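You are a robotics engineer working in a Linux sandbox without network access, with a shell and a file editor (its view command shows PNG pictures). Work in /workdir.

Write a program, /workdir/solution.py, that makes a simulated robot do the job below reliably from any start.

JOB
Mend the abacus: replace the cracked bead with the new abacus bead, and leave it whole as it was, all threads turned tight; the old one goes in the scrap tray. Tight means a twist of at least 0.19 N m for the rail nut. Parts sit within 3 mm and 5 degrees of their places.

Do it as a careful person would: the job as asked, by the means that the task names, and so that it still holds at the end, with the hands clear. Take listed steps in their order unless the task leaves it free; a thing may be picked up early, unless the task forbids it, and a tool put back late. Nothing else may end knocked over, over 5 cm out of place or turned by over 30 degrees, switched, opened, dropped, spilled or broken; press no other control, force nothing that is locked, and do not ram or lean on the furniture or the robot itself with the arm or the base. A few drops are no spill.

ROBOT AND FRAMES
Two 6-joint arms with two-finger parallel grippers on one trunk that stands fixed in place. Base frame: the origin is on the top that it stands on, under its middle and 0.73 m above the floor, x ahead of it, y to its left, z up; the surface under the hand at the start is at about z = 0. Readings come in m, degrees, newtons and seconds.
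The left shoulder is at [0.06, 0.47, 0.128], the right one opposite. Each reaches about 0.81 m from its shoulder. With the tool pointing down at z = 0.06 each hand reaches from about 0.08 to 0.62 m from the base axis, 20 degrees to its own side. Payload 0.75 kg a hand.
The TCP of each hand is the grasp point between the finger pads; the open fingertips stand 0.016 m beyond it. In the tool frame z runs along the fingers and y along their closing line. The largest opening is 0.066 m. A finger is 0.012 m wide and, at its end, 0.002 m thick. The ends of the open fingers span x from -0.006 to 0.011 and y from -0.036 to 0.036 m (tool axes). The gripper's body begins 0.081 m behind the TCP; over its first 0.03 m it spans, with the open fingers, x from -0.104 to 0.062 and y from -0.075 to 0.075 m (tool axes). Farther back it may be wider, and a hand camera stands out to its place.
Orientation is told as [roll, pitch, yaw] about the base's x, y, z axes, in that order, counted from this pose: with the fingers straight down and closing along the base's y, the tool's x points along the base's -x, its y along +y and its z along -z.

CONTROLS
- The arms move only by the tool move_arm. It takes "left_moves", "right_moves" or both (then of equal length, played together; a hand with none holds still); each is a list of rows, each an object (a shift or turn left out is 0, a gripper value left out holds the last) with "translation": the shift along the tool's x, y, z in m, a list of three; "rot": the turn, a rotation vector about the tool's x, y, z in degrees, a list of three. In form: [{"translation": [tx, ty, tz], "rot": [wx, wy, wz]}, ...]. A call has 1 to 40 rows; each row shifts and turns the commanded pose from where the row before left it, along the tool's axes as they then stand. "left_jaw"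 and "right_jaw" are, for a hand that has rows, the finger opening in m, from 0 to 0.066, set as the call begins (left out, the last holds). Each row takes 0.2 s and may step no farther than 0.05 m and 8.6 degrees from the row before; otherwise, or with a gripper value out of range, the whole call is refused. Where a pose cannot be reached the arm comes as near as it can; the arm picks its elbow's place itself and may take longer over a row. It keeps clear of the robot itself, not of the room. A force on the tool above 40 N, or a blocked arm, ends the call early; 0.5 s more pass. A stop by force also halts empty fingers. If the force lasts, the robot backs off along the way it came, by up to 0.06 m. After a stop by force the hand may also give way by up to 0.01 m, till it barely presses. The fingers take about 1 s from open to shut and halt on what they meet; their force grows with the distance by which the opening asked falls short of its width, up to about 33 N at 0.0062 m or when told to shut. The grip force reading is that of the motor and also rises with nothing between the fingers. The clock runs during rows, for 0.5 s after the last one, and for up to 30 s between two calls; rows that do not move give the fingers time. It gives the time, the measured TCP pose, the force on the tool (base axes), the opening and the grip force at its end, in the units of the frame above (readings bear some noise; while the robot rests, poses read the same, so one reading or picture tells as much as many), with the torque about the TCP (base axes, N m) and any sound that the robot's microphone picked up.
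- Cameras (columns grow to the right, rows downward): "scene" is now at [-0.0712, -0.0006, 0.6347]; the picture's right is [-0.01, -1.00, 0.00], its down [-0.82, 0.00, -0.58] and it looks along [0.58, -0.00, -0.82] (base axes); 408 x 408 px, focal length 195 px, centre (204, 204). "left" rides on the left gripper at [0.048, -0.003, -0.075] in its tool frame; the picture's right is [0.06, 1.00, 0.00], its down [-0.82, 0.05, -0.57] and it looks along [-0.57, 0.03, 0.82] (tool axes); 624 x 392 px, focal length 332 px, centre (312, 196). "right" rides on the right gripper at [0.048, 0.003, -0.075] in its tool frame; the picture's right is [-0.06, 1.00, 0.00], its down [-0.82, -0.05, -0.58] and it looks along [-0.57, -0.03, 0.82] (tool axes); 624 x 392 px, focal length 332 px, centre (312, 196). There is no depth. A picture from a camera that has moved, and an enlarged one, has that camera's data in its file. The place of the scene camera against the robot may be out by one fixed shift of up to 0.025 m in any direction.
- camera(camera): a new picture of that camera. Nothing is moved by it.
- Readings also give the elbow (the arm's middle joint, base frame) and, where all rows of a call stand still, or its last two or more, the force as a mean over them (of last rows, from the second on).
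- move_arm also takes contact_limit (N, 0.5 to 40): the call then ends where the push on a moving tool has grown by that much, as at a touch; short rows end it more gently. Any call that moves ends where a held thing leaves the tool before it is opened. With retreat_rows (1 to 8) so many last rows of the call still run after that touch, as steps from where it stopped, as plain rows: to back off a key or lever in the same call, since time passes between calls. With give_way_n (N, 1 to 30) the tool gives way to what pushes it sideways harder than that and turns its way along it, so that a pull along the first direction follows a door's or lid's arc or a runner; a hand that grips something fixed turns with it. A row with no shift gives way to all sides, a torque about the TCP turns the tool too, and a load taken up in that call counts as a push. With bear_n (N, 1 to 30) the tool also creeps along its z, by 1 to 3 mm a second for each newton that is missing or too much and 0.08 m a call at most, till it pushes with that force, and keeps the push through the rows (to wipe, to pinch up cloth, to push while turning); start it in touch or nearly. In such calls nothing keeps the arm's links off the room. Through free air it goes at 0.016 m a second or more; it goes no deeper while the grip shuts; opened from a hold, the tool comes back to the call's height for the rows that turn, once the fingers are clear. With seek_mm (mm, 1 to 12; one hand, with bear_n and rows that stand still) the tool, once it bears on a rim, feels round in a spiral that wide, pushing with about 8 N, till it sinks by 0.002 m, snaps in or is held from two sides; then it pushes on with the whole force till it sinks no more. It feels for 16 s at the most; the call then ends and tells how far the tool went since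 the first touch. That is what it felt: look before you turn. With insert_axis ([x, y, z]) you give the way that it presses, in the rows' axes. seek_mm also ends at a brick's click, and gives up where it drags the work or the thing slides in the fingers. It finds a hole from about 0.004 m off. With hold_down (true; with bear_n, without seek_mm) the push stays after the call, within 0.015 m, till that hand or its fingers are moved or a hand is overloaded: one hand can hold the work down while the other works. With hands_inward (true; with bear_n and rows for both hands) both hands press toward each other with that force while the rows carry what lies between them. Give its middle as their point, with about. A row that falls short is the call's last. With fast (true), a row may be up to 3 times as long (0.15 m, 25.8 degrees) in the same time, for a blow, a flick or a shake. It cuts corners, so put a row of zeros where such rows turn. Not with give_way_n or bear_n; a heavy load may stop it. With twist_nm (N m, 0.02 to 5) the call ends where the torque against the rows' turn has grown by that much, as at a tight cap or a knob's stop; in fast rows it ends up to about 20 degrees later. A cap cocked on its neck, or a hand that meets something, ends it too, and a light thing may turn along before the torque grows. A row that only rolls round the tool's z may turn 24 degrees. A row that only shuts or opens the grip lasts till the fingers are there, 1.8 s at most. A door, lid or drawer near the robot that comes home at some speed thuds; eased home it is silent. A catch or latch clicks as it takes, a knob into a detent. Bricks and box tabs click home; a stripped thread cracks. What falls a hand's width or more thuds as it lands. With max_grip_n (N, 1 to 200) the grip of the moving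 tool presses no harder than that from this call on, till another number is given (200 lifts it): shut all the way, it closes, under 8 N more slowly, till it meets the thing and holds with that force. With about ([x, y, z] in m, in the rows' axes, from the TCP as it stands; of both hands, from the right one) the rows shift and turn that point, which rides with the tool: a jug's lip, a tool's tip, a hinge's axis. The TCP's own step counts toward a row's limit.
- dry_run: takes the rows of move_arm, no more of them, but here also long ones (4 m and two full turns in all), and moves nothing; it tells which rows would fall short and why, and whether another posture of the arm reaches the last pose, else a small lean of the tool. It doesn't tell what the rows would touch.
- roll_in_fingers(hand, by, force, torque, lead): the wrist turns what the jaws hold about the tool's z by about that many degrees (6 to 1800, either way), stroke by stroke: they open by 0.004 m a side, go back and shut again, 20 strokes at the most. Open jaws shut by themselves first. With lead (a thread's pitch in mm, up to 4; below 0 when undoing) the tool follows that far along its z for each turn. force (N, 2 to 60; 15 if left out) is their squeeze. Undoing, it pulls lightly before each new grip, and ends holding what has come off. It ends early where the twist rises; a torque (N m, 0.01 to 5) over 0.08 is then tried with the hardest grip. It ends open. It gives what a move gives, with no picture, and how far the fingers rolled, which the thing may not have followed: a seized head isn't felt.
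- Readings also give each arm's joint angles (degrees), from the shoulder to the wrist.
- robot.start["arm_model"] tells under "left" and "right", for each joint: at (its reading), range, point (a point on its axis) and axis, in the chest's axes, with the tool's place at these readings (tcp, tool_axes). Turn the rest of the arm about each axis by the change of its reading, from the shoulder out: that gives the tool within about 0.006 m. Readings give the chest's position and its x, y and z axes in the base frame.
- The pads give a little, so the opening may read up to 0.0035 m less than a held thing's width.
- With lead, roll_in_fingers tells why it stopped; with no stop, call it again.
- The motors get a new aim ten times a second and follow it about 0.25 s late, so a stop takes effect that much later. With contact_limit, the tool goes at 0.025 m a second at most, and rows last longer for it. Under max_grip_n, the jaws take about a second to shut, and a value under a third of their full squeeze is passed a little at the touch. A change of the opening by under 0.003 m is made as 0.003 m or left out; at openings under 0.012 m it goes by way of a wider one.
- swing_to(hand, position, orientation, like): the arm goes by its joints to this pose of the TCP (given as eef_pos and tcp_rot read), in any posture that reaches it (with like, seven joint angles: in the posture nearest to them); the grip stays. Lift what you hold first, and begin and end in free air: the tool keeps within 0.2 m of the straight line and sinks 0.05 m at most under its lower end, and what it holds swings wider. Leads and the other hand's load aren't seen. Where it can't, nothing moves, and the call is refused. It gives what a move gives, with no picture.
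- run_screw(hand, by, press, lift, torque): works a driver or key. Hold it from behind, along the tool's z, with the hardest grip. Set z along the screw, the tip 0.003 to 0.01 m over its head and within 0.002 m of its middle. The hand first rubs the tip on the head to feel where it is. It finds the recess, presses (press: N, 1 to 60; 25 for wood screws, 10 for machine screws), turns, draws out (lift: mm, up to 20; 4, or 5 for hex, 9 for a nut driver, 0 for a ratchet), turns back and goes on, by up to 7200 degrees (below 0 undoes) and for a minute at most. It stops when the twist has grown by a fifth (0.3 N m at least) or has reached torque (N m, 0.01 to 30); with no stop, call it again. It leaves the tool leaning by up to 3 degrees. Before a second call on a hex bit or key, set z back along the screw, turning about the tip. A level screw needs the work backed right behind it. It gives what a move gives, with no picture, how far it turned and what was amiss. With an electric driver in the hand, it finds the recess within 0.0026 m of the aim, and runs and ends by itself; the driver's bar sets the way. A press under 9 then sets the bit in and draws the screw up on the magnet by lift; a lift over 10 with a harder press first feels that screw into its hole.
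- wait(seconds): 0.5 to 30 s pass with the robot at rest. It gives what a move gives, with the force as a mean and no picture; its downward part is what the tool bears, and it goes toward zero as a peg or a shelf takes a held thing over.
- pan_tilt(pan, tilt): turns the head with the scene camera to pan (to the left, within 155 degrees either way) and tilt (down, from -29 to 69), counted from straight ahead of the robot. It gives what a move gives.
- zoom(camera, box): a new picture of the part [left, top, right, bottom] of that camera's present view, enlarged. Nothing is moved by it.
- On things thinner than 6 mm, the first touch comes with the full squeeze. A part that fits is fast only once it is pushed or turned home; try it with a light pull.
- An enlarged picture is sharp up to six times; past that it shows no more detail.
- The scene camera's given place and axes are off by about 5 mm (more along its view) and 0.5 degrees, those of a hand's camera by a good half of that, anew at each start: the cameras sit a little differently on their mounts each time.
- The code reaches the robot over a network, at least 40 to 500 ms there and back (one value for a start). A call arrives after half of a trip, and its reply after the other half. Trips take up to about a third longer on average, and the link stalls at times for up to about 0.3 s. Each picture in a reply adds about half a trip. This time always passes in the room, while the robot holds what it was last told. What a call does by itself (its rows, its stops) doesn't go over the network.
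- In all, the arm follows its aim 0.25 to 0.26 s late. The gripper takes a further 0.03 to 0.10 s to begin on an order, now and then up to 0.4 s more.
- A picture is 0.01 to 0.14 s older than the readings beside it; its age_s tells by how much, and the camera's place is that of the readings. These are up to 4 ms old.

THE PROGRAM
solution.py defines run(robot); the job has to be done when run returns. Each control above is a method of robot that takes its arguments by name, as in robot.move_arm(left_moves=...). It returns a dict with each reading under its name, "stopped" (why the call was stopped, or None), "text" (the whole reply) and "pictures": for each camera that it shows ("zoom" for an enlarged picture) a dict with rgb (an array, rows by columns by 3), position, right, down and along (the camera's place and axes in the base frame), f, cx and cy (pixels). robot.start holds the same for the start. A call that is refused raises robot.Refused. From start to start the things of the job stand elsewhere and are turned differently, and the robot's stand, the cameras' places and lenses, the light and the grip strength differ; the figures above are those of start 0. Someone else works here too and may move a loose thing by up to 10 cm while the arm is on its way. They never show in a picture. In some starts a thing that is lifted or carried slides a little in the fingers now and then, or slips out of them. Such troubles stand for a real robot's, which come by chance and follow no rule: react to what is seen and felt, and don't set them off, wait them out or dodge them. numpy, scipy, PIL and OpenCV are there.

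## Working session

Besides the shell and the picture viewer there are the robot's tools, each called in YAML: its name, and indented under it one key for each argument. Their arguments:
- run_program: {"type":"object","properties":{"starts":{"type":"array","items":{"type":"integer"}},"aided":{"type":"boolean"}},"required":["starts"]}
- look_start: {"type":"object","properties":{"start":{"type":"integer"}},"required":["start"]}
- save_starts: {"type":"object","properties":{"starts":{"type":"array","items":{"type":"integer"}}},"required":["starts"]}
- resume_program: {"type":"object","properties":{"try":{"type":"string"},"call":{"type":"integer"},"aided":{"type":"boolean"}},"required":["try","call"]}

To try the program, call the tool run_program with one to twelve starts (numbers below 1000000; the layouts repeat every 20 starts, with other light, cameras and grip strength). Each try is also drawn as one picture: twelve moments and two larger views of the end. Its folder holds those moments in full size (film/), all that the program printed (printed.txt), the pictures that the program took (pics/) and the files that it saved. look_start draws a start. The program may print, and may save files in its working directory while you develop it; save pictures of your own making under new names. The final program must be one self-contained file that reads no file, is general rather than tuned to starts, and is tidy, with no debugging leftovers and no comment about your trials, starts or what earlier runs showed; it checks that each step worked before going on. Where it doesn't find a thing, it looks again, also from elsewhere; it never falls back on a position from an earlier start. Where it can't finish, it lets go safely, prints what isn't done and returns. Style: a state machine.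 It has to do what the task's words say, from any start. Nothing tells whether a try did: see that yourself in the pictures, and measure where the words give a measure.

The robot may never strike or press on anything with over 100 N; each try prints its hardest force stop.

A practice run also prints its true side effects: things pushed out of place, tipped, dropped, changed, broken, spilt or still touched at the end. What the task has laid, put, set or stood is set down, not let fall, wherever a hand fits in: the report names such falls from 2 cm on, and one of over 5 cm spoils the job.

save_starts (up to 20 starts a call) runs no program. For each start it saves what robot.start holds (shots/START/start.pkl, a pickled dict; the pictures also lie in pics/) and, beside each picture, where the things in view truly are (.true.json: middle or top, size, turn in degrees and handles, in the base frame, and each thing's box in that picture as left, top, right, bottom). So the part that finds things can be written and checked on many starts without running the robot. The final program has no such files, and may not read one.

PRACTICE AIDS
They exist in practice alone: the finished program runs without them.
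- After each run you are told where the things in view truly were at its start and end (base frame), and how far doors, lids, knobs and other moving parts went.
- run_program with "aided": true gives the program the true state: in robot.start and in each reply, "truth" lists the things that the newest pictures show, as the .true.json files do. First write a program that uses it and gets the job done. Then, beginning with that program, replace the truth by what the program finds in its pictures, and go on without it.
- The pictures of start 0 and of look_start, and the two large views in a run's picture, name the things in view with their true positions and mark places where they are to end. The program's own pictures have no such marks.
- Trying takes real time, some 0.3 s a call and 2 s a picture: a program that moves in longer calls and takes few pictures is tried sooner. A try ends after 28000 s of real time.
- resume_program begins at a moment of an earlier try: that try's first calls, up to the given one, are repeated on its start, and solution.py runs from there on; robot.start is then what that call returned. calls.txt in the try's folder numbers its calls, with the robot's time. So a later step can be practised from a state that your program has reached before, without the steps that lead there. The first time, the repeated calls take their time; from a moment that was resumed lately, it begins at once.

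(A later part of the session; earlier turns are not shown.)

```bash
cd /workdir; cat src/e_eyes.py src/f_plan.py
```

```text
# ---------------------------------------------------------------- the parts, and keeping track of them
class Part:
    """A bead, a nut or the rail. Its origin is the middle of its underside; `home` is its place in the axes of the abacus."""

    def __init__(self, kind, name, home, where='abacus'):
        self.kind, self.name, self.home = kind, name, np.array(home, float)
        self.where = where                  # abacus, stud (a nut that is not tight), hand, table, tray or lost
        self.T, self.rise = None, 0         # its last known pose off the abacus; how far a nut stands over its seat
        self.arm, self.tries = None, 0      # the arm that serves its place; the attempts made at its present step
        self.shape = getattr(Shape(), kind)((0, 0, 0))
        self.width = {'nut': .025, 'rail': .03}.get(kind, .028)
        self.entry = STUD_TOP if kind in ('nut', 'rail') else ROD_TOP
        self.spine = np.outer(np.linspace(-.09, .09, 9) if kind == 'rail' else [0], (1, 0, 0))

    def hold(self, pitch=0):
        """Its pose in the tool's axes when it lies amid the pads. Over a bead the gripper's body tips up a little."""
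        pitch += .03 * (self.kind in ('bead', 'cracked'))
        return pose((PAD_X, 0, .009)) @ inv(grasp_pose(UP * .0085, 0, pitch))


class Eyes:
    """Finds the abacus, the parts and the tray in pictures."""

    def __init__(self, robot, belief, room):
        self.robot, self.belief, self.room = robot, belief, room
        self.nuts = [Part('nut', name + ' rail nut', (end * STUD_X, 0, RAIL_Z + RAIL_H)) for name, end in (('near', -1), ('far', 1))]
        self.rail = Part('rail', 'rail', (0, 0, RAIL_Z))
        self.beads = {(rod, tier): Part('bead', 'bead', (rod * ROD_GAP, 0, BEAM_Z + tier * BEAD_H)) for rod in RODS for tier in TIERS}
        self.parts = [*self.nuts, self.rail, *self.beads.values()]
        self.tray, self.abacus_in_scene, self.mistakes = None, None, []
        self.stand, self.bulk = Shape().stand(), Shape()
        for size in BULK:
            self.bulk.box(np.add(size, .004) * (-1, -1, 0), np.add(size, .004), PLAIN)

    def lying(self, where):
        return [part for part in self.parts if part.where == where]

    def home(self, part, height=None, yaw=0):
        """The part's pose at its place, or over it with its underside at the given height."""
        return self.belief.abacus @ level(part.home, yaw, part.home[2] + part.rise if height is None else height)

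    def frame(self, without=None):
        return Shape().frame([part for part in self.lying('abacus') if part is not without])

    def loose_bodies(self, arm, without=None):
        """The load and any loose nut, in the camera's axes."""
        bodies = [(part, inv(arm.eye) @ self.home(part)) for part in self.lying('stud')] + [(arm.load, inv(arm.mount) @ arm.hold)]
        return [(part.shape, T) for part, T in bodies if part and part is not without]

    # the scene camera
    def scene(self, middle=None, radius=None):
        """A picture of the scene camera, or of a part of its view."""
        pic = Picture(self.robot.camera(camera='scene')['pictures']['scene'])
        return pic if middle is None else self.enlarged(pic, middle, radius)

    def enlarged(self, pic, middle, radius):
        X = apply(inv(pic.told), middle)
        half = min(pic.f * radius / X[2], pic.size.min() / 2)
        u = np.clip(pic.pixels(X), half, pic.size - half)
        return Picture(self.robot.zoom(camera='scene', box=np.r_[u - half, u + half].round().tolist())['pictures']['zoom'], pic.table)

    def scene_eye(self, pic):
        return pose(self.belief.abacus[:3, 3] - self.abacus_in_scene) @ pic.told

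    def find_abacus(self):
        """Its pose as the scene camera has it, or None."""
        whole = self.scene()
        view = TopView(whole, whole.told, [], .05)
        timber = view.seen & (view.red > .25) & (view.blue < -.12) & (XY[..., 0] > .05)
        labels, count = ndimage.label(ndimage.binary_closing(timber, iterations=5))
        blobs = sorted((XY[labels == k + 1] for k in range(count)), key=lambda blob: abs(np.log(len(blob) * CELL ** 2 / .025)))
        shape = self.frame().stand()
        for blob in (blob for blob in blobs[:3] if len(blob) > 500):
            middle, (x, y) = blob.mean(0), np.linalg.eigh(np.cov(blob.T))[1][:, 1]
            pic = self.enlarged(whole, (*middle, .07), .19)
            for turn in (0, .4, -.4, .8, -.8, 1.2, -1.2, 1.6):
                guess = inv(pic.told) @ level(middle, np.arctan2(y, x) + turn)
                fit = Fit(pic, shape, guess, [.025, .025, .015, .008, .008, .15]).search((20, 10, 5, 2.5)).refine()
                if fit.share > .7 and fit.count > 150:
                    self.abacus_in_scene = (pic.told @ fit.T)[:3, 3]
                    return pic.told @ fit.T
        return None

    # the abacus in a hand's camera
    def fit_frame(self, arm, pic, spread, without=None):
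        guess, pivot = inv(arm.eye) @ self.belief.abacus, apply(inv(self.belief.abacus), arm.T[:3, 3])
        others = [(self.stand, guess)] + self.loose_bodies(arm) + ([(without.shape, inv(arm.eye) @ self.home(without))] if without else [])
        shape = self.frame(without)
        fit = Fit(pic, shape, guess, spread, others, pivot).refine()
        if fit.share < .7:
            fit = max(fit, Fit(pic, shape, guess, 1.5 * spread, others, pivot).search((5, 2.5)).refine(), key=lambda f: f.share)
        return fit if fit.share > .5 and fit.count > 30 else None

    def sight(self, arm, pic, without=None):
        """Learn from the picture how the hand lies against the frame; True if that was seen."""
        belief, floor = self.belief, np.repeat([.0012, .005], 3)
        H = belief.against_abacus(arm)
        if (belief.doubt(H) > np.repeat([.003, .015], 3)).any():
            fit = Fit(pic, self.frame().stand(), inv(arm.eye) @ belief.abacus, 1.5 * belief.doubt(H) + floor, self.loose_bodies(arm),
                      apply(inv(belief.abacus), arm.T[:3, 3])).search((20, 10, 5, 2.5)).refine()
            if fit.share < .6 or fit.count < 100:
                return False
            belief.learn(H, -fit.offset, 40 * np.linalg.inv(fit.information) + np.diag(np.repeat([.001, .003], 3) ** 2))
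            H = belief.against_abacus(arm)
        fit = self.fit_frame(arm, pic, 1.5 * belief.doubt(H) + floor, without)
        if fit:
            belief.learn(H, -fit.offset, 6 * np.linalg.inv(fit.information) + np.diag(np.repeat([.0002, .001], 3) ** 2))
        return fit is not None

    def redness(self, arm, pic):
        """How red each bead over the beam looks, where it can be seen."""
        u = np.stack(np.meshgrid(*(np.arange(0, n, 4) for n in pic.size)), -1).reshape(-1, 2)
        u = u[pic.shows(u)]
        eye = inv(self.belief.abacus) @ arm.eye
        rays = pic.rays(u) @ eye[:3, :3].T
        depth, material = self.frame().cast(eye[:3, 3], rays)
        u, X = u[material == BEAD], eye[:3, 3] + rays[material == BEAD] * depth[material == BEAD, None]
        places = np.c_[np.round(X[:, 0] / ROD_GAP), np.floor((X[:, 2] - BEAM_Z) / BEAD_H)]
        samples = {place: pic.red[u[:, 1], u[:, 0]][(places == place).all(1)] for place in self.beads}
        return {place: np.median(red) for place, red in samples.items() if len(red) >= 6}

    # single parts in a hand's camera
    def fit_part(self, arm, pic, part, guess, spread):
        """The part's pose in the tool's axes, from a guess of it, or None."""
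        abacus = inv(arm.eye) @ self.belief.abacus
        others = [(self.stand, abacus), (self.frame(part), abacus)] + self.loose_bodies(arm, part)
        fit = Fit(pic, part.shape, inv(arm.mount) @ guess, spread, others, UP * .0085).search().refine()
        return arm.mount @ fit.T if fit.share > .55 and fit.count > 20 and fit.share + fit.likeness() > 1.17 else None

    def gauge(self, arm, pic):
        """Measure how the load lies in the fingers; True if it was seen."""
        for ease in (1, 3):
            spread = np.array([.002 * ease, .0007, .002 * ease, .015, .06 * ease, .015 if arm.load.kind == 'rail' else 1e-4])
            hold = self.fit_part(arm, pic, arm.load, arm.hold, spread)
            if hold is not None:
                arm.hold = hold
                return True
        return False

    def find_on_stud(self, arm, pic, nut):
        """The true pose of a nut that sits on its stud, or None; its rise is noted."""
        guess = inv(arm.T) @ self.home(nut)
        seen = self.fit_part(arm, pic, nut, guess, [.002, .002, .003, .02, .02, 1e-4])
        if seen is None:
            return None
        nut.rise = (arm.T @ seen)[2, 3] - nut.home[2]
        return arm.T @ seen

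    def load_on_frame(self, arm):
        """The pose of the load in the frame's own axes, from one picture of both, or None."""
        pic = arm.picture()
        if self.gauge(arm, pic):
            fit = self.fit_frame(arm, pic, np.array([.002, .002, .003, .01, .015, .008]))
            if fit:
                return inv(arm.mount @ fit.T) @ arm.hold
        return None

    def find_on_table(self, arm, part):
        """Look closely at the part where it should lie, and note its pose; True if it is there."""
        pic = arm.picture()
        self.room.note(self.top_view(arm, pic, 0))
        guess = part.T
        if part.kind != 'rail':
            found = self.strays(self.top_view(arm, pic, .009).discs(), part)
            guess = level(min(found + [part.T] * (not found), key=lambda T: np.linalg.norm((T - part.T)[:2, 3]))[:2, 3], heading(arm.T))
        seen = self.fit_part(arm, pic, part, inv(arm.T) @ guess, [.005, .005, .003, .01, .01, .05 if part.kind == 'rail' else 1e-4])
        if seen is None:
            return False
        T, _, H = arm.true(arm.q)
        lever = T[:3, :3] @ seen[:3, 3]
        self.belief.learn((H[2] + np.cross(H[3:].T, lever)[:, 2])[None], [-(T @ seen)[2, 3]], [[.001 ** 2]])
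        T = arm.T @ seen
        part.T = level(T[:2, 3], heading(T))
        return True

    # the table
    def top_view(self, arm, pic, height):
        return TopView(pic, arm.eye, [(self.bulk, self.belief.abacus)] + ([(arm.load.shape, arm.T @ arm.hold)] if arm.load else []), height)

    def strays(self, found, part):
        """Those poses among the found things that could be this part's, as no other part is known to lie there."""
        taken = [X[:2] for other in self.lying('table') if other is not part and other.kind in (part.kind, 'rail') for X in apply(other.T, other.spine)]
        return [T for kind, T in found if kind == part.kind and all(np.linalg.norm(T[:2, 3] - xy) > .022 for xy in taken)]

    def scan(self, view_at):
        """Take in the table, the tray and any lost part from a picture, given as top views by height; returns the cells seen."""
        floor = view_at(0)
        self.room.note(floor)
        for T in view_at(TRAY_H * .7).trays()[:1]:
            self.tray = T
        view = view_at(.009)
        for part in self.lying('lost'):
            for T in self.strays(view.rails() if part.kind == 'rail' else view.discs(), part):
                if sum(np.linalg.norm(T[:2, 3] - xy) < .02 for xy in self.mistakes) < 2:
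                    flipped = part.T is not None and np.cos(heading(T) - heading(part.T)) < 0
                    part.where, part.T = 'table', T @ level((0, 0), np.pi * flipped)
                    break
        return floor.seen

    def scan_hand(self, arm):
        pic = arm.picture()
        return self.scan(lambda height: self.top_view(arm, pic, height))

    def scan_scene(self):
        whole, seen = self.scene(), False
        for pic in [whole] + [self.enlarged(whole, (.26, y, 0), .28) for y in (.17, -.17)]:
            seen = seen | self.scan(lambda height: TopView(pic, self.scene_eye(pic), [(self.bulk, self.belief.abacus)], height))
        return seen

    def in_tray(self, view):
        """Whether a bead shows amid the red of the tray."""
        found = view.match(1 - view.scarlet, .011, (.006, .012), [0], .55)
        return any((np.abs(apply(inv(self.tray), T[:3, 3])[:2]) < TRAY - .005).all() for _, T in found)

    def low_things(self, without=None, tray=True):
        """The cells under the parts on the table and under the tray."""
        mask = np.zeros(XY.shape[:2], bool)
        for part in self.lying('table'):
            if part is not without:
                mask |= patch(part.T, np.array([FRAME_X if part.kind == 'rail' else .014, .015]))
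        return mask | patch(self.tray, TRAY) if tray and self.tray is not None else mask


# ---------------------------------------------------------------- choosing poses
YAWS = np.radians(np.arange(0, 360, 15))
HOVER = .04


class Planner:
    """Chooses routes, viewpoints, grasps and free spots that the arms can reach with room to spare."""

    def __init__(self, arms, eyes, room):
        self.arms, self.eyes, self.room = arms, eyes, room

    def margins(self, arm, tools, layers, opening):
        """The clearance of each tool pose, or -1 where it is out of reach."""
        tools = np.array(tools)
        reached = (np.linalg.norm(arm.overreach(tools), axis=1) < .001) & (np.abs(arm.chain.roll_at(tools)) < TWIST)
        reached &= np.linalg.norm(arm.chain.wrist_at(tools) - arm.chain.shoulder, axis=1) > .2
        margins = np.full(len(tools), -1.)
        if reached.any():
            margins[reached] = self.room.clearance(arm, tools[reached], layers, opening)
        return margins

    def route(self, arm, T):
        """The lowest route to T that keeps clear of everything."""
        layers = self.room.layers(self.eyes.low_things())
        for height in (.06, .12, .215, .31):
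            way = arm.route(T, height)
            across = [arm.within_reach(raised(arm.T, max(0, height - arm.T[2, 3])))] + [W for W in way if W[2, 3] > height - 1e-3]
            if self.room.clearance(arm, across, layers, arm.width).min() > .012:
                break
        return way

    def viewpoints(self, arm, target, distance, pitches):
        """Tool poses from which the camera has the target in plain view, the nearest first."""
        tools = [grasp_pose((0, 0, 0), yaw, pitch) for yaw in YAWS for pitch in pitches]
        tools = [pose(target - apply(T, arm.mount[:3, 3] + distance * np.array([-.36, 0, .93]))) @ T for T in tools]
        margins = self.margins(arm, tools, self.room.layers(self.eyes.low_things()), WIDE)
        now, roll = arm.T, arm.chain.roll_at
        return sorted((T for T, margin in zip(tools, margins) if margin > .025),
                      key=lambda T: np.linalg.norm((T - now)[:3, 3]) + .1 * abs(roll(T) - roll(now)))

    def table_view(self, xy, arms):
        """An arm and a pose from which it sees this spot of the table past the abacus, or None."""
        target, abacus = np.r_[xy, .015], inv(self.eyes.belief.abacus)
        for pitches, distance in (((-.3, -.1), .3), ((-.3, -.1, .15), .38), ((.15, .4), .38)):
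            for arm in arms:
                for T in self.viewpoints(arm, target, distance, pitches):
                    eye, spot = apply(abacus @ T, arm.mount[:3, 3]), apply(abacus, target)
                    if np.isinf(self.eyes.bulk.cast(eye, unit(spot - eye)[None])[0][0]):
                        return arm, T
        return None

    def grasp(self, part):
        """The arm, the part's pose in its fingers and the part's yaw for taking it off the table, or None."""
        layers, options = self.room.layers(self.eyes.low_things(part)), []
        yaws = heading(part.T) + (np.array([0, np.pi]) if part.kind == 'rail' else YAWS)
        for arm in self.arms:
            for pitch in np.radians([0, 10, -10, 20, -20, 30, -30]):
                hold = part.hold(pitch)
                tools = np.array([level(part.T[:2, 3], yaw) @ inv(hold) for yaw in yaws])
                margins = self.margins(arm, tools, layers, part.width + .014)
                costs = 3 * (arm is not part.arm) + 2 * (pitch != 0) + 2 * abs(pitch) + 200 * np.maximum(.02 - margins, 0)
                costs += np.array([0, 1]) if part.kind == 'rail' else .2 * np.abs(arm.chain.roll_at(tools))
                options += [(cost, arm, hold, yaw) for cost, yaw, margin in zip(costs, yaws, margins) if margin > .002]
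        return min(options, key=lambda option: option[0])[1:] if options else None

    def spot(self, arm, goal):
        """A pose on the bare table for the arm's load, as near the goal as may be, where the part's own arm can take it squarely."""
        part, low = arm.load, self.eyes.low_things()
        layers, free = self.room.layers(low), distances(low | ~self.room.bare | patch(self.eyes.belief.abacus, np.array(BULK[0])))
        places = XY[::8, ::8][free[::8, ::8] > .035]
        spots = np.array([level((0, 0), yaw) for yaw in YAWS[::2]])[None].repeat(len(places), 0)
        spots[:, :, :2, 3] = places[:, None]
        flat, opening = spots.reshape(-1, 4, 4), part.width + .016
        around = free[cells(np.einsum('mij,nj->mni', flat[:, :3, :3], part.spine) + flat[:, None, :3, 3])].min(1)
        here = self.margins(arm, flat @ inv(arm.hold), layers, opening)
        squarely = self.margins(part.arm, flat @ inv(part.hold()), layers, opening)
        if part.kind != 'rail':
            squarely = squarely.reshape(spots.shape[:2]).max(1).repeat(spots.shape[1])
        margins = np.minimum(here, squarely)
        strain = sum(np.linalg.norm(flat[:, :3, 3] - user.chain.shoulder, axis=1) > .56 for user in (arm, part.arm))
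        costs = np.linalg.norm(flat[:, :2, 3] - goal, axis=1) + 12 * np.maximum(.03 - margins, 0) + 5 * np.maximum(.055 - around, 0)
        costs += .04 * strain + .02 * np.abs(arm.chain.roll_at(flat) - arm.chain.roll_at(arm.T))
        usable = np.flatnonzero((margins > .01) & (around > .03))
        return flat[usable[costs[usable].argmin()]] if len(usable) else None

    def over_tray(self, arm, hold):
        """The tool pose that lays a bead, held like this, in the middle of the tray, or None."""
        tray = self.eyes.tray
        upright = [tray @ level((0, 0), yaw, TRAY_FLOOR + .002) @ inv(hold) for yaw in YAWS]
        tools = [arm.within_reach(T) for T in upright]
        margins = self.margins(arm, tools, self.room.layers(self.eyes.low_things(tray=False)), .04)
        leans = np.array([np.arccos(min(1, -T[2, 2])) for T in tools])
        costs = 3 * leans + 300 * np.maximum(.02 - margins, 0) + .5 * np.abs(np.cos(YAWS)) + .1 * np.abs(arm.chain.roll_at(np.array(tools)))
        usable = np.flatnonzero((margins > .004) & (leans < .4))
        return tools[usable[costs[usable].argmin()]] if len(usable) else None

    def stroke(self, nut):
        """The ends of a wrist stroke, as yaws against the abacus; from the first the camera sees the frame broadside."""
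        middle = wrap(nut.arm.chain.azimuth(self.eyes.home(nut)[:3, 3]) - heading(self.eyes.belief.abacus))
        look = max((turn for turn in wrap(np.array([-.5, .5]) * np.pi - middle) if abs(turn) < TWIST), key=abs)
        return middle + look, middle - np.sign(look) * TWIST
```

```bash
cd /workdir; cat src/d_room.py src/z_debug.py src/x_insert.py
```

```text
# ---------------------------------------------------------------- the table from above
CELL = .002
XY = np.array([-.06, -.56]) + CELL * np.stack(np.meshgrid(np.arange(380), np.arange(560), indexing='ij'), -1)
BULK = [(.141, .046, .008), (.118, .028, .057), (.109, .016, .178)]      # half sizes and heights of the abacus
TRAY, TRAY_FLOOR, TRAY_H = np.array([.052, .042]), .004, .026
TALL = .28                                                               # the height given to any big thing on the table


def cells(X):
    k = np.clip(np.round((X[..., :2] - XY[0, 0]) / CELL).astype(int), 0, np.array(XY.shape[:2]) - 1)
    return k[..., 0], k[..., 1]


def patch(T, half):
    return (np.abs((XY - T[:2, 3]) @ T[:2, :2]) <= half[:2]).all(-1)


def distances(mask):
    return cv2.distanceTransform((~mask).astype(np.uint8), cv2.DIST_L2, 5) * CELL


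class TopView:
    """What a picture shows of a level plane, cell by cell; the (shape, pose) bodies hide what lies behind them."""

    def __init__(self, pic, eye, bodies, height=0):
        X = apply(inv(eye), np.dstack([XY, np.full(XY.shape[:2], height)]))
        u = pic.pixels(X).astype(np.float32)
        self.height, self.seen = height, pic.shows(u) & (X[..., 2] > .02)
        if bodies:
            self.seen[self.seen] = np.isinf(trace([(shape, inv(eye) @ T) for shape, T in bodies], np.zeros(3), unit(X[self.seen]))[0])
        self.green, self.scarlet, self.light, self.red, self.blue = (
            cv2.remap(m, u[..., 0], u[..., 1], cv2.INTER_LINEAR) for m in (pic.green, pic.scarlet, pic.light, pic.red, pic.blue))

    def match(self, thing, half, rim, yaws, least):
        """(score, pose) wherever a disc or a rectangle of `thing` cells lies amid a rim of others, the best first."""
        signs = ((2 * thing - 1) * self.seen).astype(np.float32)
        n = int((np.linalg.norm(half) + rim[1]) / CELL) + 1
        grid = CELL * np.stack(np.meshgrid(np.arange(-n, n + 1), np.arange(-n, n + 1), indexing='ij'), -1)
        scores = []
        for yaw in yaws:
            out = np.linalg.norm(grid, axis=2) - half if np.isscalar(half) else (np.abs(grid @ rot(UP * yaw)[:2, :2]) - half).max(2)
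            inside, around = out <= 0, (out > rim[0]) & (out <= rim[1])
            scores.append(cv2.filter2D(signs, -1, (inside / inside.sum() - around / around.sum()) / 2, borderType=cv2.BORDER_CONSTANT))
        best, found = np.max(scores, 0), []
        while best.max() > least:
            at = np.unravel_index(best.argmax(), best.shape)
            near = np.linalg.norm(XY - XY[at], axis=2) < np.max(half) + .008
            weights = np.clip(best - best[at] + .05, 0, None) * near
            middle = np.tensordot(weights, XY, 2) / weights.sum()
            found.append((best[at], level(middle, yaws[np.argmax([score[at] for score in scores])])))
            best[near] = 0
        return found

    def discs(self):
        """The kinds and poses of the beads and nuts in view."""
        found = []
        for _, T in self.match((1 - self.green) * (1 - self.scarlet), .011, (.009, .016), [0], .68):
            on = self.seen & (np.linalg.norm(XY - T[:2, 3], axis=2) < .01)
            light, red, blue = (np.median(m[on]) for m in (self.light, self.red, self.blue))
            if -blue > max(1.27 * red, .2):
                found.append(('nut', T))
            elif red > .43 and blue < -.25:
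                found.append(('bead', T))
            elif red < .35 and blue > -.13 and light > -.8:
                found.append(('cracked', T))
        return found

    def rails(self):
        dark = (1 - self.green) * (1 - self.scarlet) * (self.blue > -.2)
        return [('rail', T) for _, T in self.match(dark, (FRAME_X, FRAME_Y - .002), (.012, .022), np.radians(np.arange(0, 180, 4)), .68)]

    def trays(self):
        return [T for _, T in self.match(self.scarlet, TRAY - .002, (.006, .02), np.radians(np.arange(0, 180, 6)), .6)]


def hand_points(opening):
    """Points on the gripper's body, its camera and its fingers, in the tool's axes, each with a radius."""
    points = [(x, y, -.081, 0) for x in np.linspace(-.104, .062, 8) for y in np.linspace(-.075, .075, 7)]
    points += [(x, y, -.063, 0) for x in (.04, .066) for y in (-.02, .02)]
    points += [(0, 0, -.14, .05), (0, 0, -.2, .04)]
    for share in (0, .25, .5, .75):
        y, z = opening / 2 + .003 + .035 * share, .016 - .09 * share
        points += [(x, side * y, z, 0) for x in (-.003 - .03 * share, .009 + .02 * share) for side in (-1, 1)]
    return np.array(points)


class Room:
    """What stands on the table, as layers of known height, and how much room that leaves an arm."""

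    def __init__(self, belief):
        self.belief = belief
        self.bare, self.taken = np.zeros((2, *XY.shape[:2]), bool)

    def note(self, view):
        self.bare |= ndimage.binary_opening(view.seen & (view.green > .5), iterations=3)
        self.taken |= view.seen & (view.green <= .5) & (view.scarlet < .5)

    def layers(self, low):
        """Height and distance map of the big things, the trunk, the abacus, and the given mask of low things."""
        labels, _ = ndimage.label(ndimage.binary_opening(self.taken & ~self.bare, iterations=3))
        big = (np.bincount(labels.ravel())[labels] * CELL ** 2 > .012) & (labels > 0)
        masks = [(TALL, big), (1, np.linalg.norm(XY, axis=2) < .045), (TRAY_H, low)]
        masks += [(bulk[2], patch(self.belief.abacus, np.array(bulk))) for bulk in BULK]
        return [(height, distances(mask)) for height, mask in masks if mask.any()]

    @staticmethod
    def clearance(arm, tools, layers, opening):
        """For each tool pose, how near the hand, its load and the forearm come to anything."""
        tools, points = np.array(tools), hand_points(opening)
        if arm.load:
            points = np.r_[points, np.c_[apply(arm.hold, arm.load.spine + UP * .014), np.full(len(arm.load.spine), .015)]]
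        X = np.einsum('mij,nj->mni', tools[:, :3, :3], points[:, :3]) + tools[:, None, :3, 3]
        wrist, elbow = arm.chain.wrist_at(tools)[:, None], arm.chain.elbow_at(tools)[:, None]
        X = np.concatenate([X, wrist + (elbow - wrist) * np.array([[.15], [.3], [.45], [.6]])], 1)
        at, radii = cells(X), np.r_[points[:, 3], [.03] * 4]
        return np.min([(np.hypot(away[at], np.maximum(X[..., 2] - height, 0)) - radii).min(1) for height, away in layers], 0)


# ================= development only: logging layer
import pickle, traceback, time as _time
np.set_printoptions(precision=2, suppress=True, linewidth=220)
_D = dict(t=0, n=0, log=None, pics=[], job=None, calls=0, recs=[])
def LOG(*a):
    if _D['log']: _D['log'].write('%6.1f ' % _D['t'] + ' '.join(str(x) for x in a) + '\n'); _D['log'].flush()
def _wrap(cls, name, after=None, before=None):
    f = getattr(cls, name)
    def g(self, *a, **k):
        if before: before(self, *a, **k)
        r = f(self, *a, **k)
        if after: after(self, r, *a, **k)
        return r
    g.__name__ = name; setattr(cls, name, g)
def _mm(v): return np.asarray(v) * 1000
def _g(d): return '%s %s' % (_mm(d[:3]), np.degrees(d[3:]))
def _flush():
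    for pic in _D['pics']:
        im = np.where(pic.blind[..., None], pic.rgb * .7 + [0, 0, 50], pic.rgb).astype(np.uint8)
        for u, good in pic.marks.values():
            for a, ok in zip(u.round().astype(int), good):
                if 0 <= a[0] < im.shape[1] and 0 <= a[1] < im.shape[0]: cv2.circle(im, tuple(a.tolist()), 1, (0, 255, 255) if ok else (255, 0, 255), -1)
        cv2.imwrite('v%03d.jpg' % pic.n, im[..., ::-1], [cv2.IMWRITE_JPEG_QUALITY, 88])
    _D['pics'] = []
def _pic(self, r, *a, **k):
    if len(_D['pics']) > 3: _flush()
    _D['n'] += 1; self.n = _D['n']; self.marks = {}; _D['pics'].append(self)
_wrap(Picture, '__init__', _pic)
def _refined(self, r, *a, **k):
    P, N, C = self.visible_edges(4)
    if len(P) >= 12:
        u = self.pic.pixels(apply(self.T, P)); o, s = self.pic.edges(u, N, C, 2)
        self.pic.marks[len(self.shape.bands) > 20] = (u, (np.abs(o) < 1.2) & (s > 3))
    LOG('      fit v%03d n%d %.2f %d' % (self.pic.n, len(self.shape.bands), self.share, self.count), _g(self.offset))
_wrap(Fit, 'refine', _refined)
_wrap(Fit, 'likeness', lambda s, r: LOG('      like %.2f' % r) if r < .75 else None)
def _shot(s, r): _D['recs'].append((r.n, s.hand, r.told, s.mount, s.width, s.T, s.belief.abacus, s.hold, s.load and s.load.kind, [(p.kind, p.where, p.home, p.rise, p.T) for p in _D['job'].eyes.parts]))
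_wrap(Arm, 'picture', _shot)
def _read(s, r, reply):
    _D['t'] = reply.get('time_s', 0)
    if reply.get('stopped'): LOG('   STOP', reply['stopped'], 'w', s.width)
    for l in reply.get('text', '').split('\n'):
        if 'sound' in l or 'short' in l: LOG('   TEXT', l[:200])
_wrap(Arm, 'read', _read)
def _settle0(s, T, *a, **k): s._m = s.miss(s.within_reach(T))[0]; s._t = _D['t']
_wrap(Arm, 'settle', lambda s, r, T, *a, **k: LOG('    settle', r, '%.1fs' % (_D['t'] - s._t), _mm(s._m[:3]), '->', _g(s.miss(s.within_reach(T))[0])), _settle0)
_wrap(Arm, 'line', lambda s, r, T, *a, **k: LOG('    line', _mm(T[:3, 3]).round(), 'miss', _g(s.miss(s.within_reach(T))[0])))
_wrap(Arm, 'grip', lambda s, r, jaw, *a: LOG('    grip', jaw, a, 'w', s.width))
_wrap(Arm, 'set_aim', lambda s, r: LOG('    set_aim', np.degrees(s.bias)))
_wrap(Job, 'travel', lambda s, r, T, *a: LOG('   travel', s.arm.hand, _mm(T[:3, 3]).round(), 'yaw %.0f lean %.0f' % (np.degrees(heading(T)), np.degrees(np.arccos(min(1, -s.arm.T[2, 2])))), 'top %.0f' % (1000 * s._top), 'miss', _mm(s.arm.miss(s.arm.within_reach(T))[0][:3])))
_wrap(Planner, 'route', lambda s, r, *a: setattr(_D['job'], '_top', max(W[2, 3] for W in r)))
_wrap(Eyes, 'gauge', lambda s, r, arm, pic: LOG('    gauge', r, _g(gap(arm.hold, arm.load.hold()))))
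_wrap(Eyes, 'sight', lambda s, r, *a: LOG('    sight', r, _mm(s.belief.x[:2]), '%.2f' % np.degrees(s.belief.x[2])))
_wrap(Eyes, 'find_on_stud', lambda s, r, arm, pic, nut: LOG('    stud', None if r is None else _mm((inv(s.belief.abacus) @ r)[:3, 3] - nut.home)))
_wrap(Eyes, 'load_on_frame', lambda s, r, arm: LOG('    on_frame', None if r is None else (_mm(r[:3, 3]), _mm(apply(r, arm.load.spine[[0, -1]])[:, 2])), 'belief', _mm((inv(s.belief.abacus) @ arm.T @ arm.hold)[:3, 3])))
_wrap(Eyes, 'find_on_table', lambda s, r, arm, part: LOG('    on_table', r, _mm(part.T[:2, 3]), '%.1f' % np.degrees(heading(part.T))))
_wrap(Eyes, 'redness', lambda s, r, *a: LOG('    redness', len(r), sorted((round(float(v), 2), k) for k, v in r.items())[:3]))
_wrap(Eyes, 'scan', lambda s, r, *a: LOG('    scan v%03d tray' % _D['n'], None if s.tray is None else _mm(s.tray[:2, 3]), [(p.name, _mm(p.T[:2, 3])) for p in s.lying('table')]))
_wrap(Eyes, 'in_tray', lambda s, r, *a: LOG('    in_tray', r))
def _state(name):
    def before(s):
        if name != 'choose': LOG(name.upper(), s.part.name if s.part else '', s.arm.hand if s.arm else '')
    _wrap(Job, name, None, before)
for _n in 'survey inspect resight search unscrew take_off set_down pick_up scrap put_on screw_on tighten recover check finish report'.split(): _state(_n)
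def _save():
    job = _D['job']; _flush()
    cv2.imwrite('room.png', np.dstack([job.room.bare * 255, job.room.taken * 255, patch(job.belief.abacus, np.array(BULK[0])) * 255]).astype(np.uint8)[::-1, ::-1])
    pickle.dump((_D['recs'], job.belief.x), open('log.pkl', 'wb'))
def run(robot):
    _D['log'] = open('log.txt', 'w'); _D['job'] = job = Job(robot)
    try: job.run()
    except Exception: LOG(traceback.format_exc()); print(traceback.format_exc()[-700:])
    finally: _save()
    print('t %.0f stops %d' % (_D['t'], job.stops))


# ================= experiment: ways of inserting, and the torque of tightening
import zlib
def TXT(r): return ' '.join(l for l in r['text'].split('\n') if not any(l.startswith(p) for p in ('left_','right_','time_s','chest','head')))[:420]
class Trial(Job):
    n = 0; picked = False; measured = False
    def choose(self):
        if not self.cracked: return Job.choose(self)
        if not self.picked:
            self.picked = True
            self.assembly[0].where = 'gone'
            self.nut = self.eyes.nuts[int(abs(self.robot.start['left_eef_pos'][0]) * 1e4) % 3 > 0]
        self.part = nut = self.nut
        if nut.where == 'abacus' and self.n == 0: return self.unscrew
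        if nut.where == 'lost': return self.search
        if nut.where == 'table': return self.pick_up
        if nut.where == 'stud': return self.unscrew if self.n < 15 else self.seat
        if nut.where == 'hand': return self.trial if self.squarely_held() and self.arm is nut.arm else self.set_down
        return self.finish
    def curve(self, step, n, name, most=9):
        arm = self.arm; out = []
        for k in range(n):
            q0 = arm.q[5]
            T, J, _ = arm.chain.forward(arm.aim)
            arm.aim = arm.aim + np.eye(6)[5] * np.radians(step) * np.sign(J[3:, 5] @ T[:3, 2])
            r = arm.read(self.robot.move_arm(**{arm.hand + '_moves': [{'rot': [0, 0, step]}]}))
            m = np.array(r[arm.hand + '_moment']) @ arm.T[:3, 2]
            out.append('%.0f:%.2f/%.1f' % (np.degrees(arm.q[5]), m, np.degrees(arm.aim[5] - arm.q[5])))
            if 'crack' in r['text'] or 'heard' in r['text']: LOG('   SOUND', TXT(r))
            if abs(m) > most: break
        LOG('CURVE', name, ' '.join(out))
    def turn_nut(self, xy, look, start, end, force, push=0):
        if not self.measured:
            self.measured = True; arm = self.arm
            arm.roll(np.sign(wrap(look - (start + end) / 2)) * 1.5)
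            self.curve(-4, 3, 'free'); self.curve(4, 3, 'free')
            arm.settle(self.nut_tool(xy, look - np.sign(wrap(look - (start + end) / 2)) * 1.5), .001, .0012, .03, .3, tries=4)
            arm.grip(0); self.curve(-3, 14, 'first undo'); arm.grip(NUT_JAW)
            arm.roll(wrap(heading(arm.T) - heading(self.belief.abacus) - look))
        Job.turn_nut(self, xy, look, start, end, force, push)
    def where(self):
        return (inv(self.belief.abacus) @ self.arm.T @ self.arm.hold)[:3, 3] - (*self.part.home[:2], STUD_TOP)
    def trial(self):
        arm, part, eyes = self.arm, self.part, self.eyes
        yaw = self.plan.stroke(part)[0]
        tool = lambda height, shift=(0, 0, 0): eyes.home(part, height, yaw) @ pose(shift) @ inv(arm.hold)
        if np.linalg.norm(arm.miss(tool(part.entry))[0][:2]) > .01: self.travel(tool(part.entry + .014, (.015, 0, 0)))
        else: arm.line(tool(part.entry + .014, (.015, 0, 0)))
        pic = arm.picture()
        if not eyes.gauge(arm, pic) or not self.squarely_held(): return self.set_down
        eyes.sight(arm, pic)
        self.n += 1; way = self.n % 3; t0 = _D['t']; trace = []; hold0 = arm.hold
        arm.line(tool(part.entry + .008))
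        sunk = lambda: self.where()[2] < -.003
        note = lambda: trace.append(str(_mm(self.where()).round(1)))
        if way == 0:
            arm.settle(tool(part.entry + .004), .001, .0015, .02, .1, tries=3); note()
            arm.line(tool(part.entry - .001), .003, free=False); note()
            lag = arm.aim - arm.q
            r = arm.read(self.robot.move_arm(**{arm.hand + '_moves': [{}] * 2}, bear_n=6, seek_mm=4)); note()
            LOG('   SEEK', TXT(r))
            arm.aim = arm.q + arm.sag(arm.q)
            arm.read(self.robot.wait(seconds=.5)); note()
        elif way == 1:
            arm.settle(tool(part.entry + .004), .001, .0015, .02, .1, tries=3); note()
            arm.line(tool(part.entry - .004), .003, free=False); note()
            for k in range(10):
                if sunk(): break
                miss, J = arm.miss(arm.within_reach(tool(part.entry - .004)))
                lateral = np.hypot(*miss[:2])
                want = np.r_[unit(miss[:2]) * min(.0025, 1.5 * lateral), -.001 * (lateral < .0012 or self.where()[2] > 0), 0, 0, 0]
                w = np.array([1, 1, 1, .03, .03, .03])[:, None]
                A = J * w
                change = np.linalg.solve(A.T @ A + np.diag([.003, .03, .03, .0003, .0003, .003]), A.T @ want)
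                change *= np.linalg.norm(want[:3]) / np.linalg.norm((J @ change)[:3])
                arm.play(arm.rows([arm.aim + change]), arm.aim + change); note()
        else:
            shift = np.zeros(3)
            for k in range(7):
                arm.follow([pose(shift) @ tool(part.entry + h) for h in ((.004, .008, .008) if k else ()) + (.005, .002, -.001, -.004)], free=False); note()
                if sunk(): break
                shift[:2] += .8 * arm.miss(tool(part.entry))[0][:2]
        ok = sunk(); seen = eyes.load_on_frame(arm)
        LOG('TRIAL', 'seek slide peck'.split()[way], ok, '%.1fs' % (_D['t'] - t0), 'seen', None if seen is None else _mm(seen[2, 3] - STUD_TOP).round(1), 'moved', _g(gap(arm.hold, hold0)), ' '.join(trace))
        if ok and self.n >= 15:
            part.rise = (arm.T @ arm.hold)[2, 3] - part.home[2]
            self.let_go('stud'); return self.seat
        if ok: self.pulls_free()
        else: arm.line(tool(part.entry + .012), .005, free=False)
        if way == 0 and arm.load:
            LOG('   AFTER', _mm(self.where())); arm.set_aim()
        self.belief.jolt()
        return self.choose
    def seat(self):
        nut, arm = self.part, self.arm
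        look, far = self.plan.stroke(nut); low = 0
        for _ in range(14):
            xy = self.face_nut(look)
            low += nut.rise < .0012
            if low >= 3: break
            self.turn_nut(xy, look, max(look, far), min(look, far), LIGHT_GRIP, push=.002 * (nut.rise > .0045))
        middle = (look + far) / 2
        for k in range(4):
            arm.roll(wrap(heading(arm.T) - heading(self.belief.abacus) - middle) if k else (look - far) / 2)
            arm.settle(self.nut_tool(xy, middle), .0008, .0012, .03, .3)
            lag = arm.aim - arm.q; t0 = _D['t']; T0 = arm.T
            r = arm.read(self.robot.roll_in_fingers(hand=arm.hand, by=200, force=20, torque=TIGHT, lead=1))
            LOG('ROLL %.0fs' % (_D['t'] - t0), _g(gap(arm.T, T0)), r['stopped'], TXT(r), list(r) if k == 0 else '')
            arm.aim = arm.q + lag
            arm.line(raised(arm.T, .02), jaw=NUT_JAW, free=False); arm.set_aim()
            arm.line(self.nut_tool(xy, wrap(heading(arm.T) - heading(self.belief.abacus))))
            if r['stopped']: break
        arm.roll(wrap(heading(arm.T) - heading(self.belief.abacus) - middle))
        arm.settle(self.nut_tool(xy, middle), .0008, .0012, .03, .3)
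        arm.grip(0); self.curve(-3, 14, 'undo'); self.curve(4, 30, 'on', 1.3); arm.grip(NUT_JAW)
        arm.line(raised(arm.T, .03)); nut.where = 'done'
        return self.finish
def run(robot):
    _D['log'] = open('log.txt', 'w'); _D['job'] = job = Trial(robot)
    try: job.run()
    except Exception: LOG(traceback.format_exc()); print(traceback.format_exc()[-700:])
    finally: _save()
    print('t %.0f stops %d' % (_D['t'], job.stops))
```

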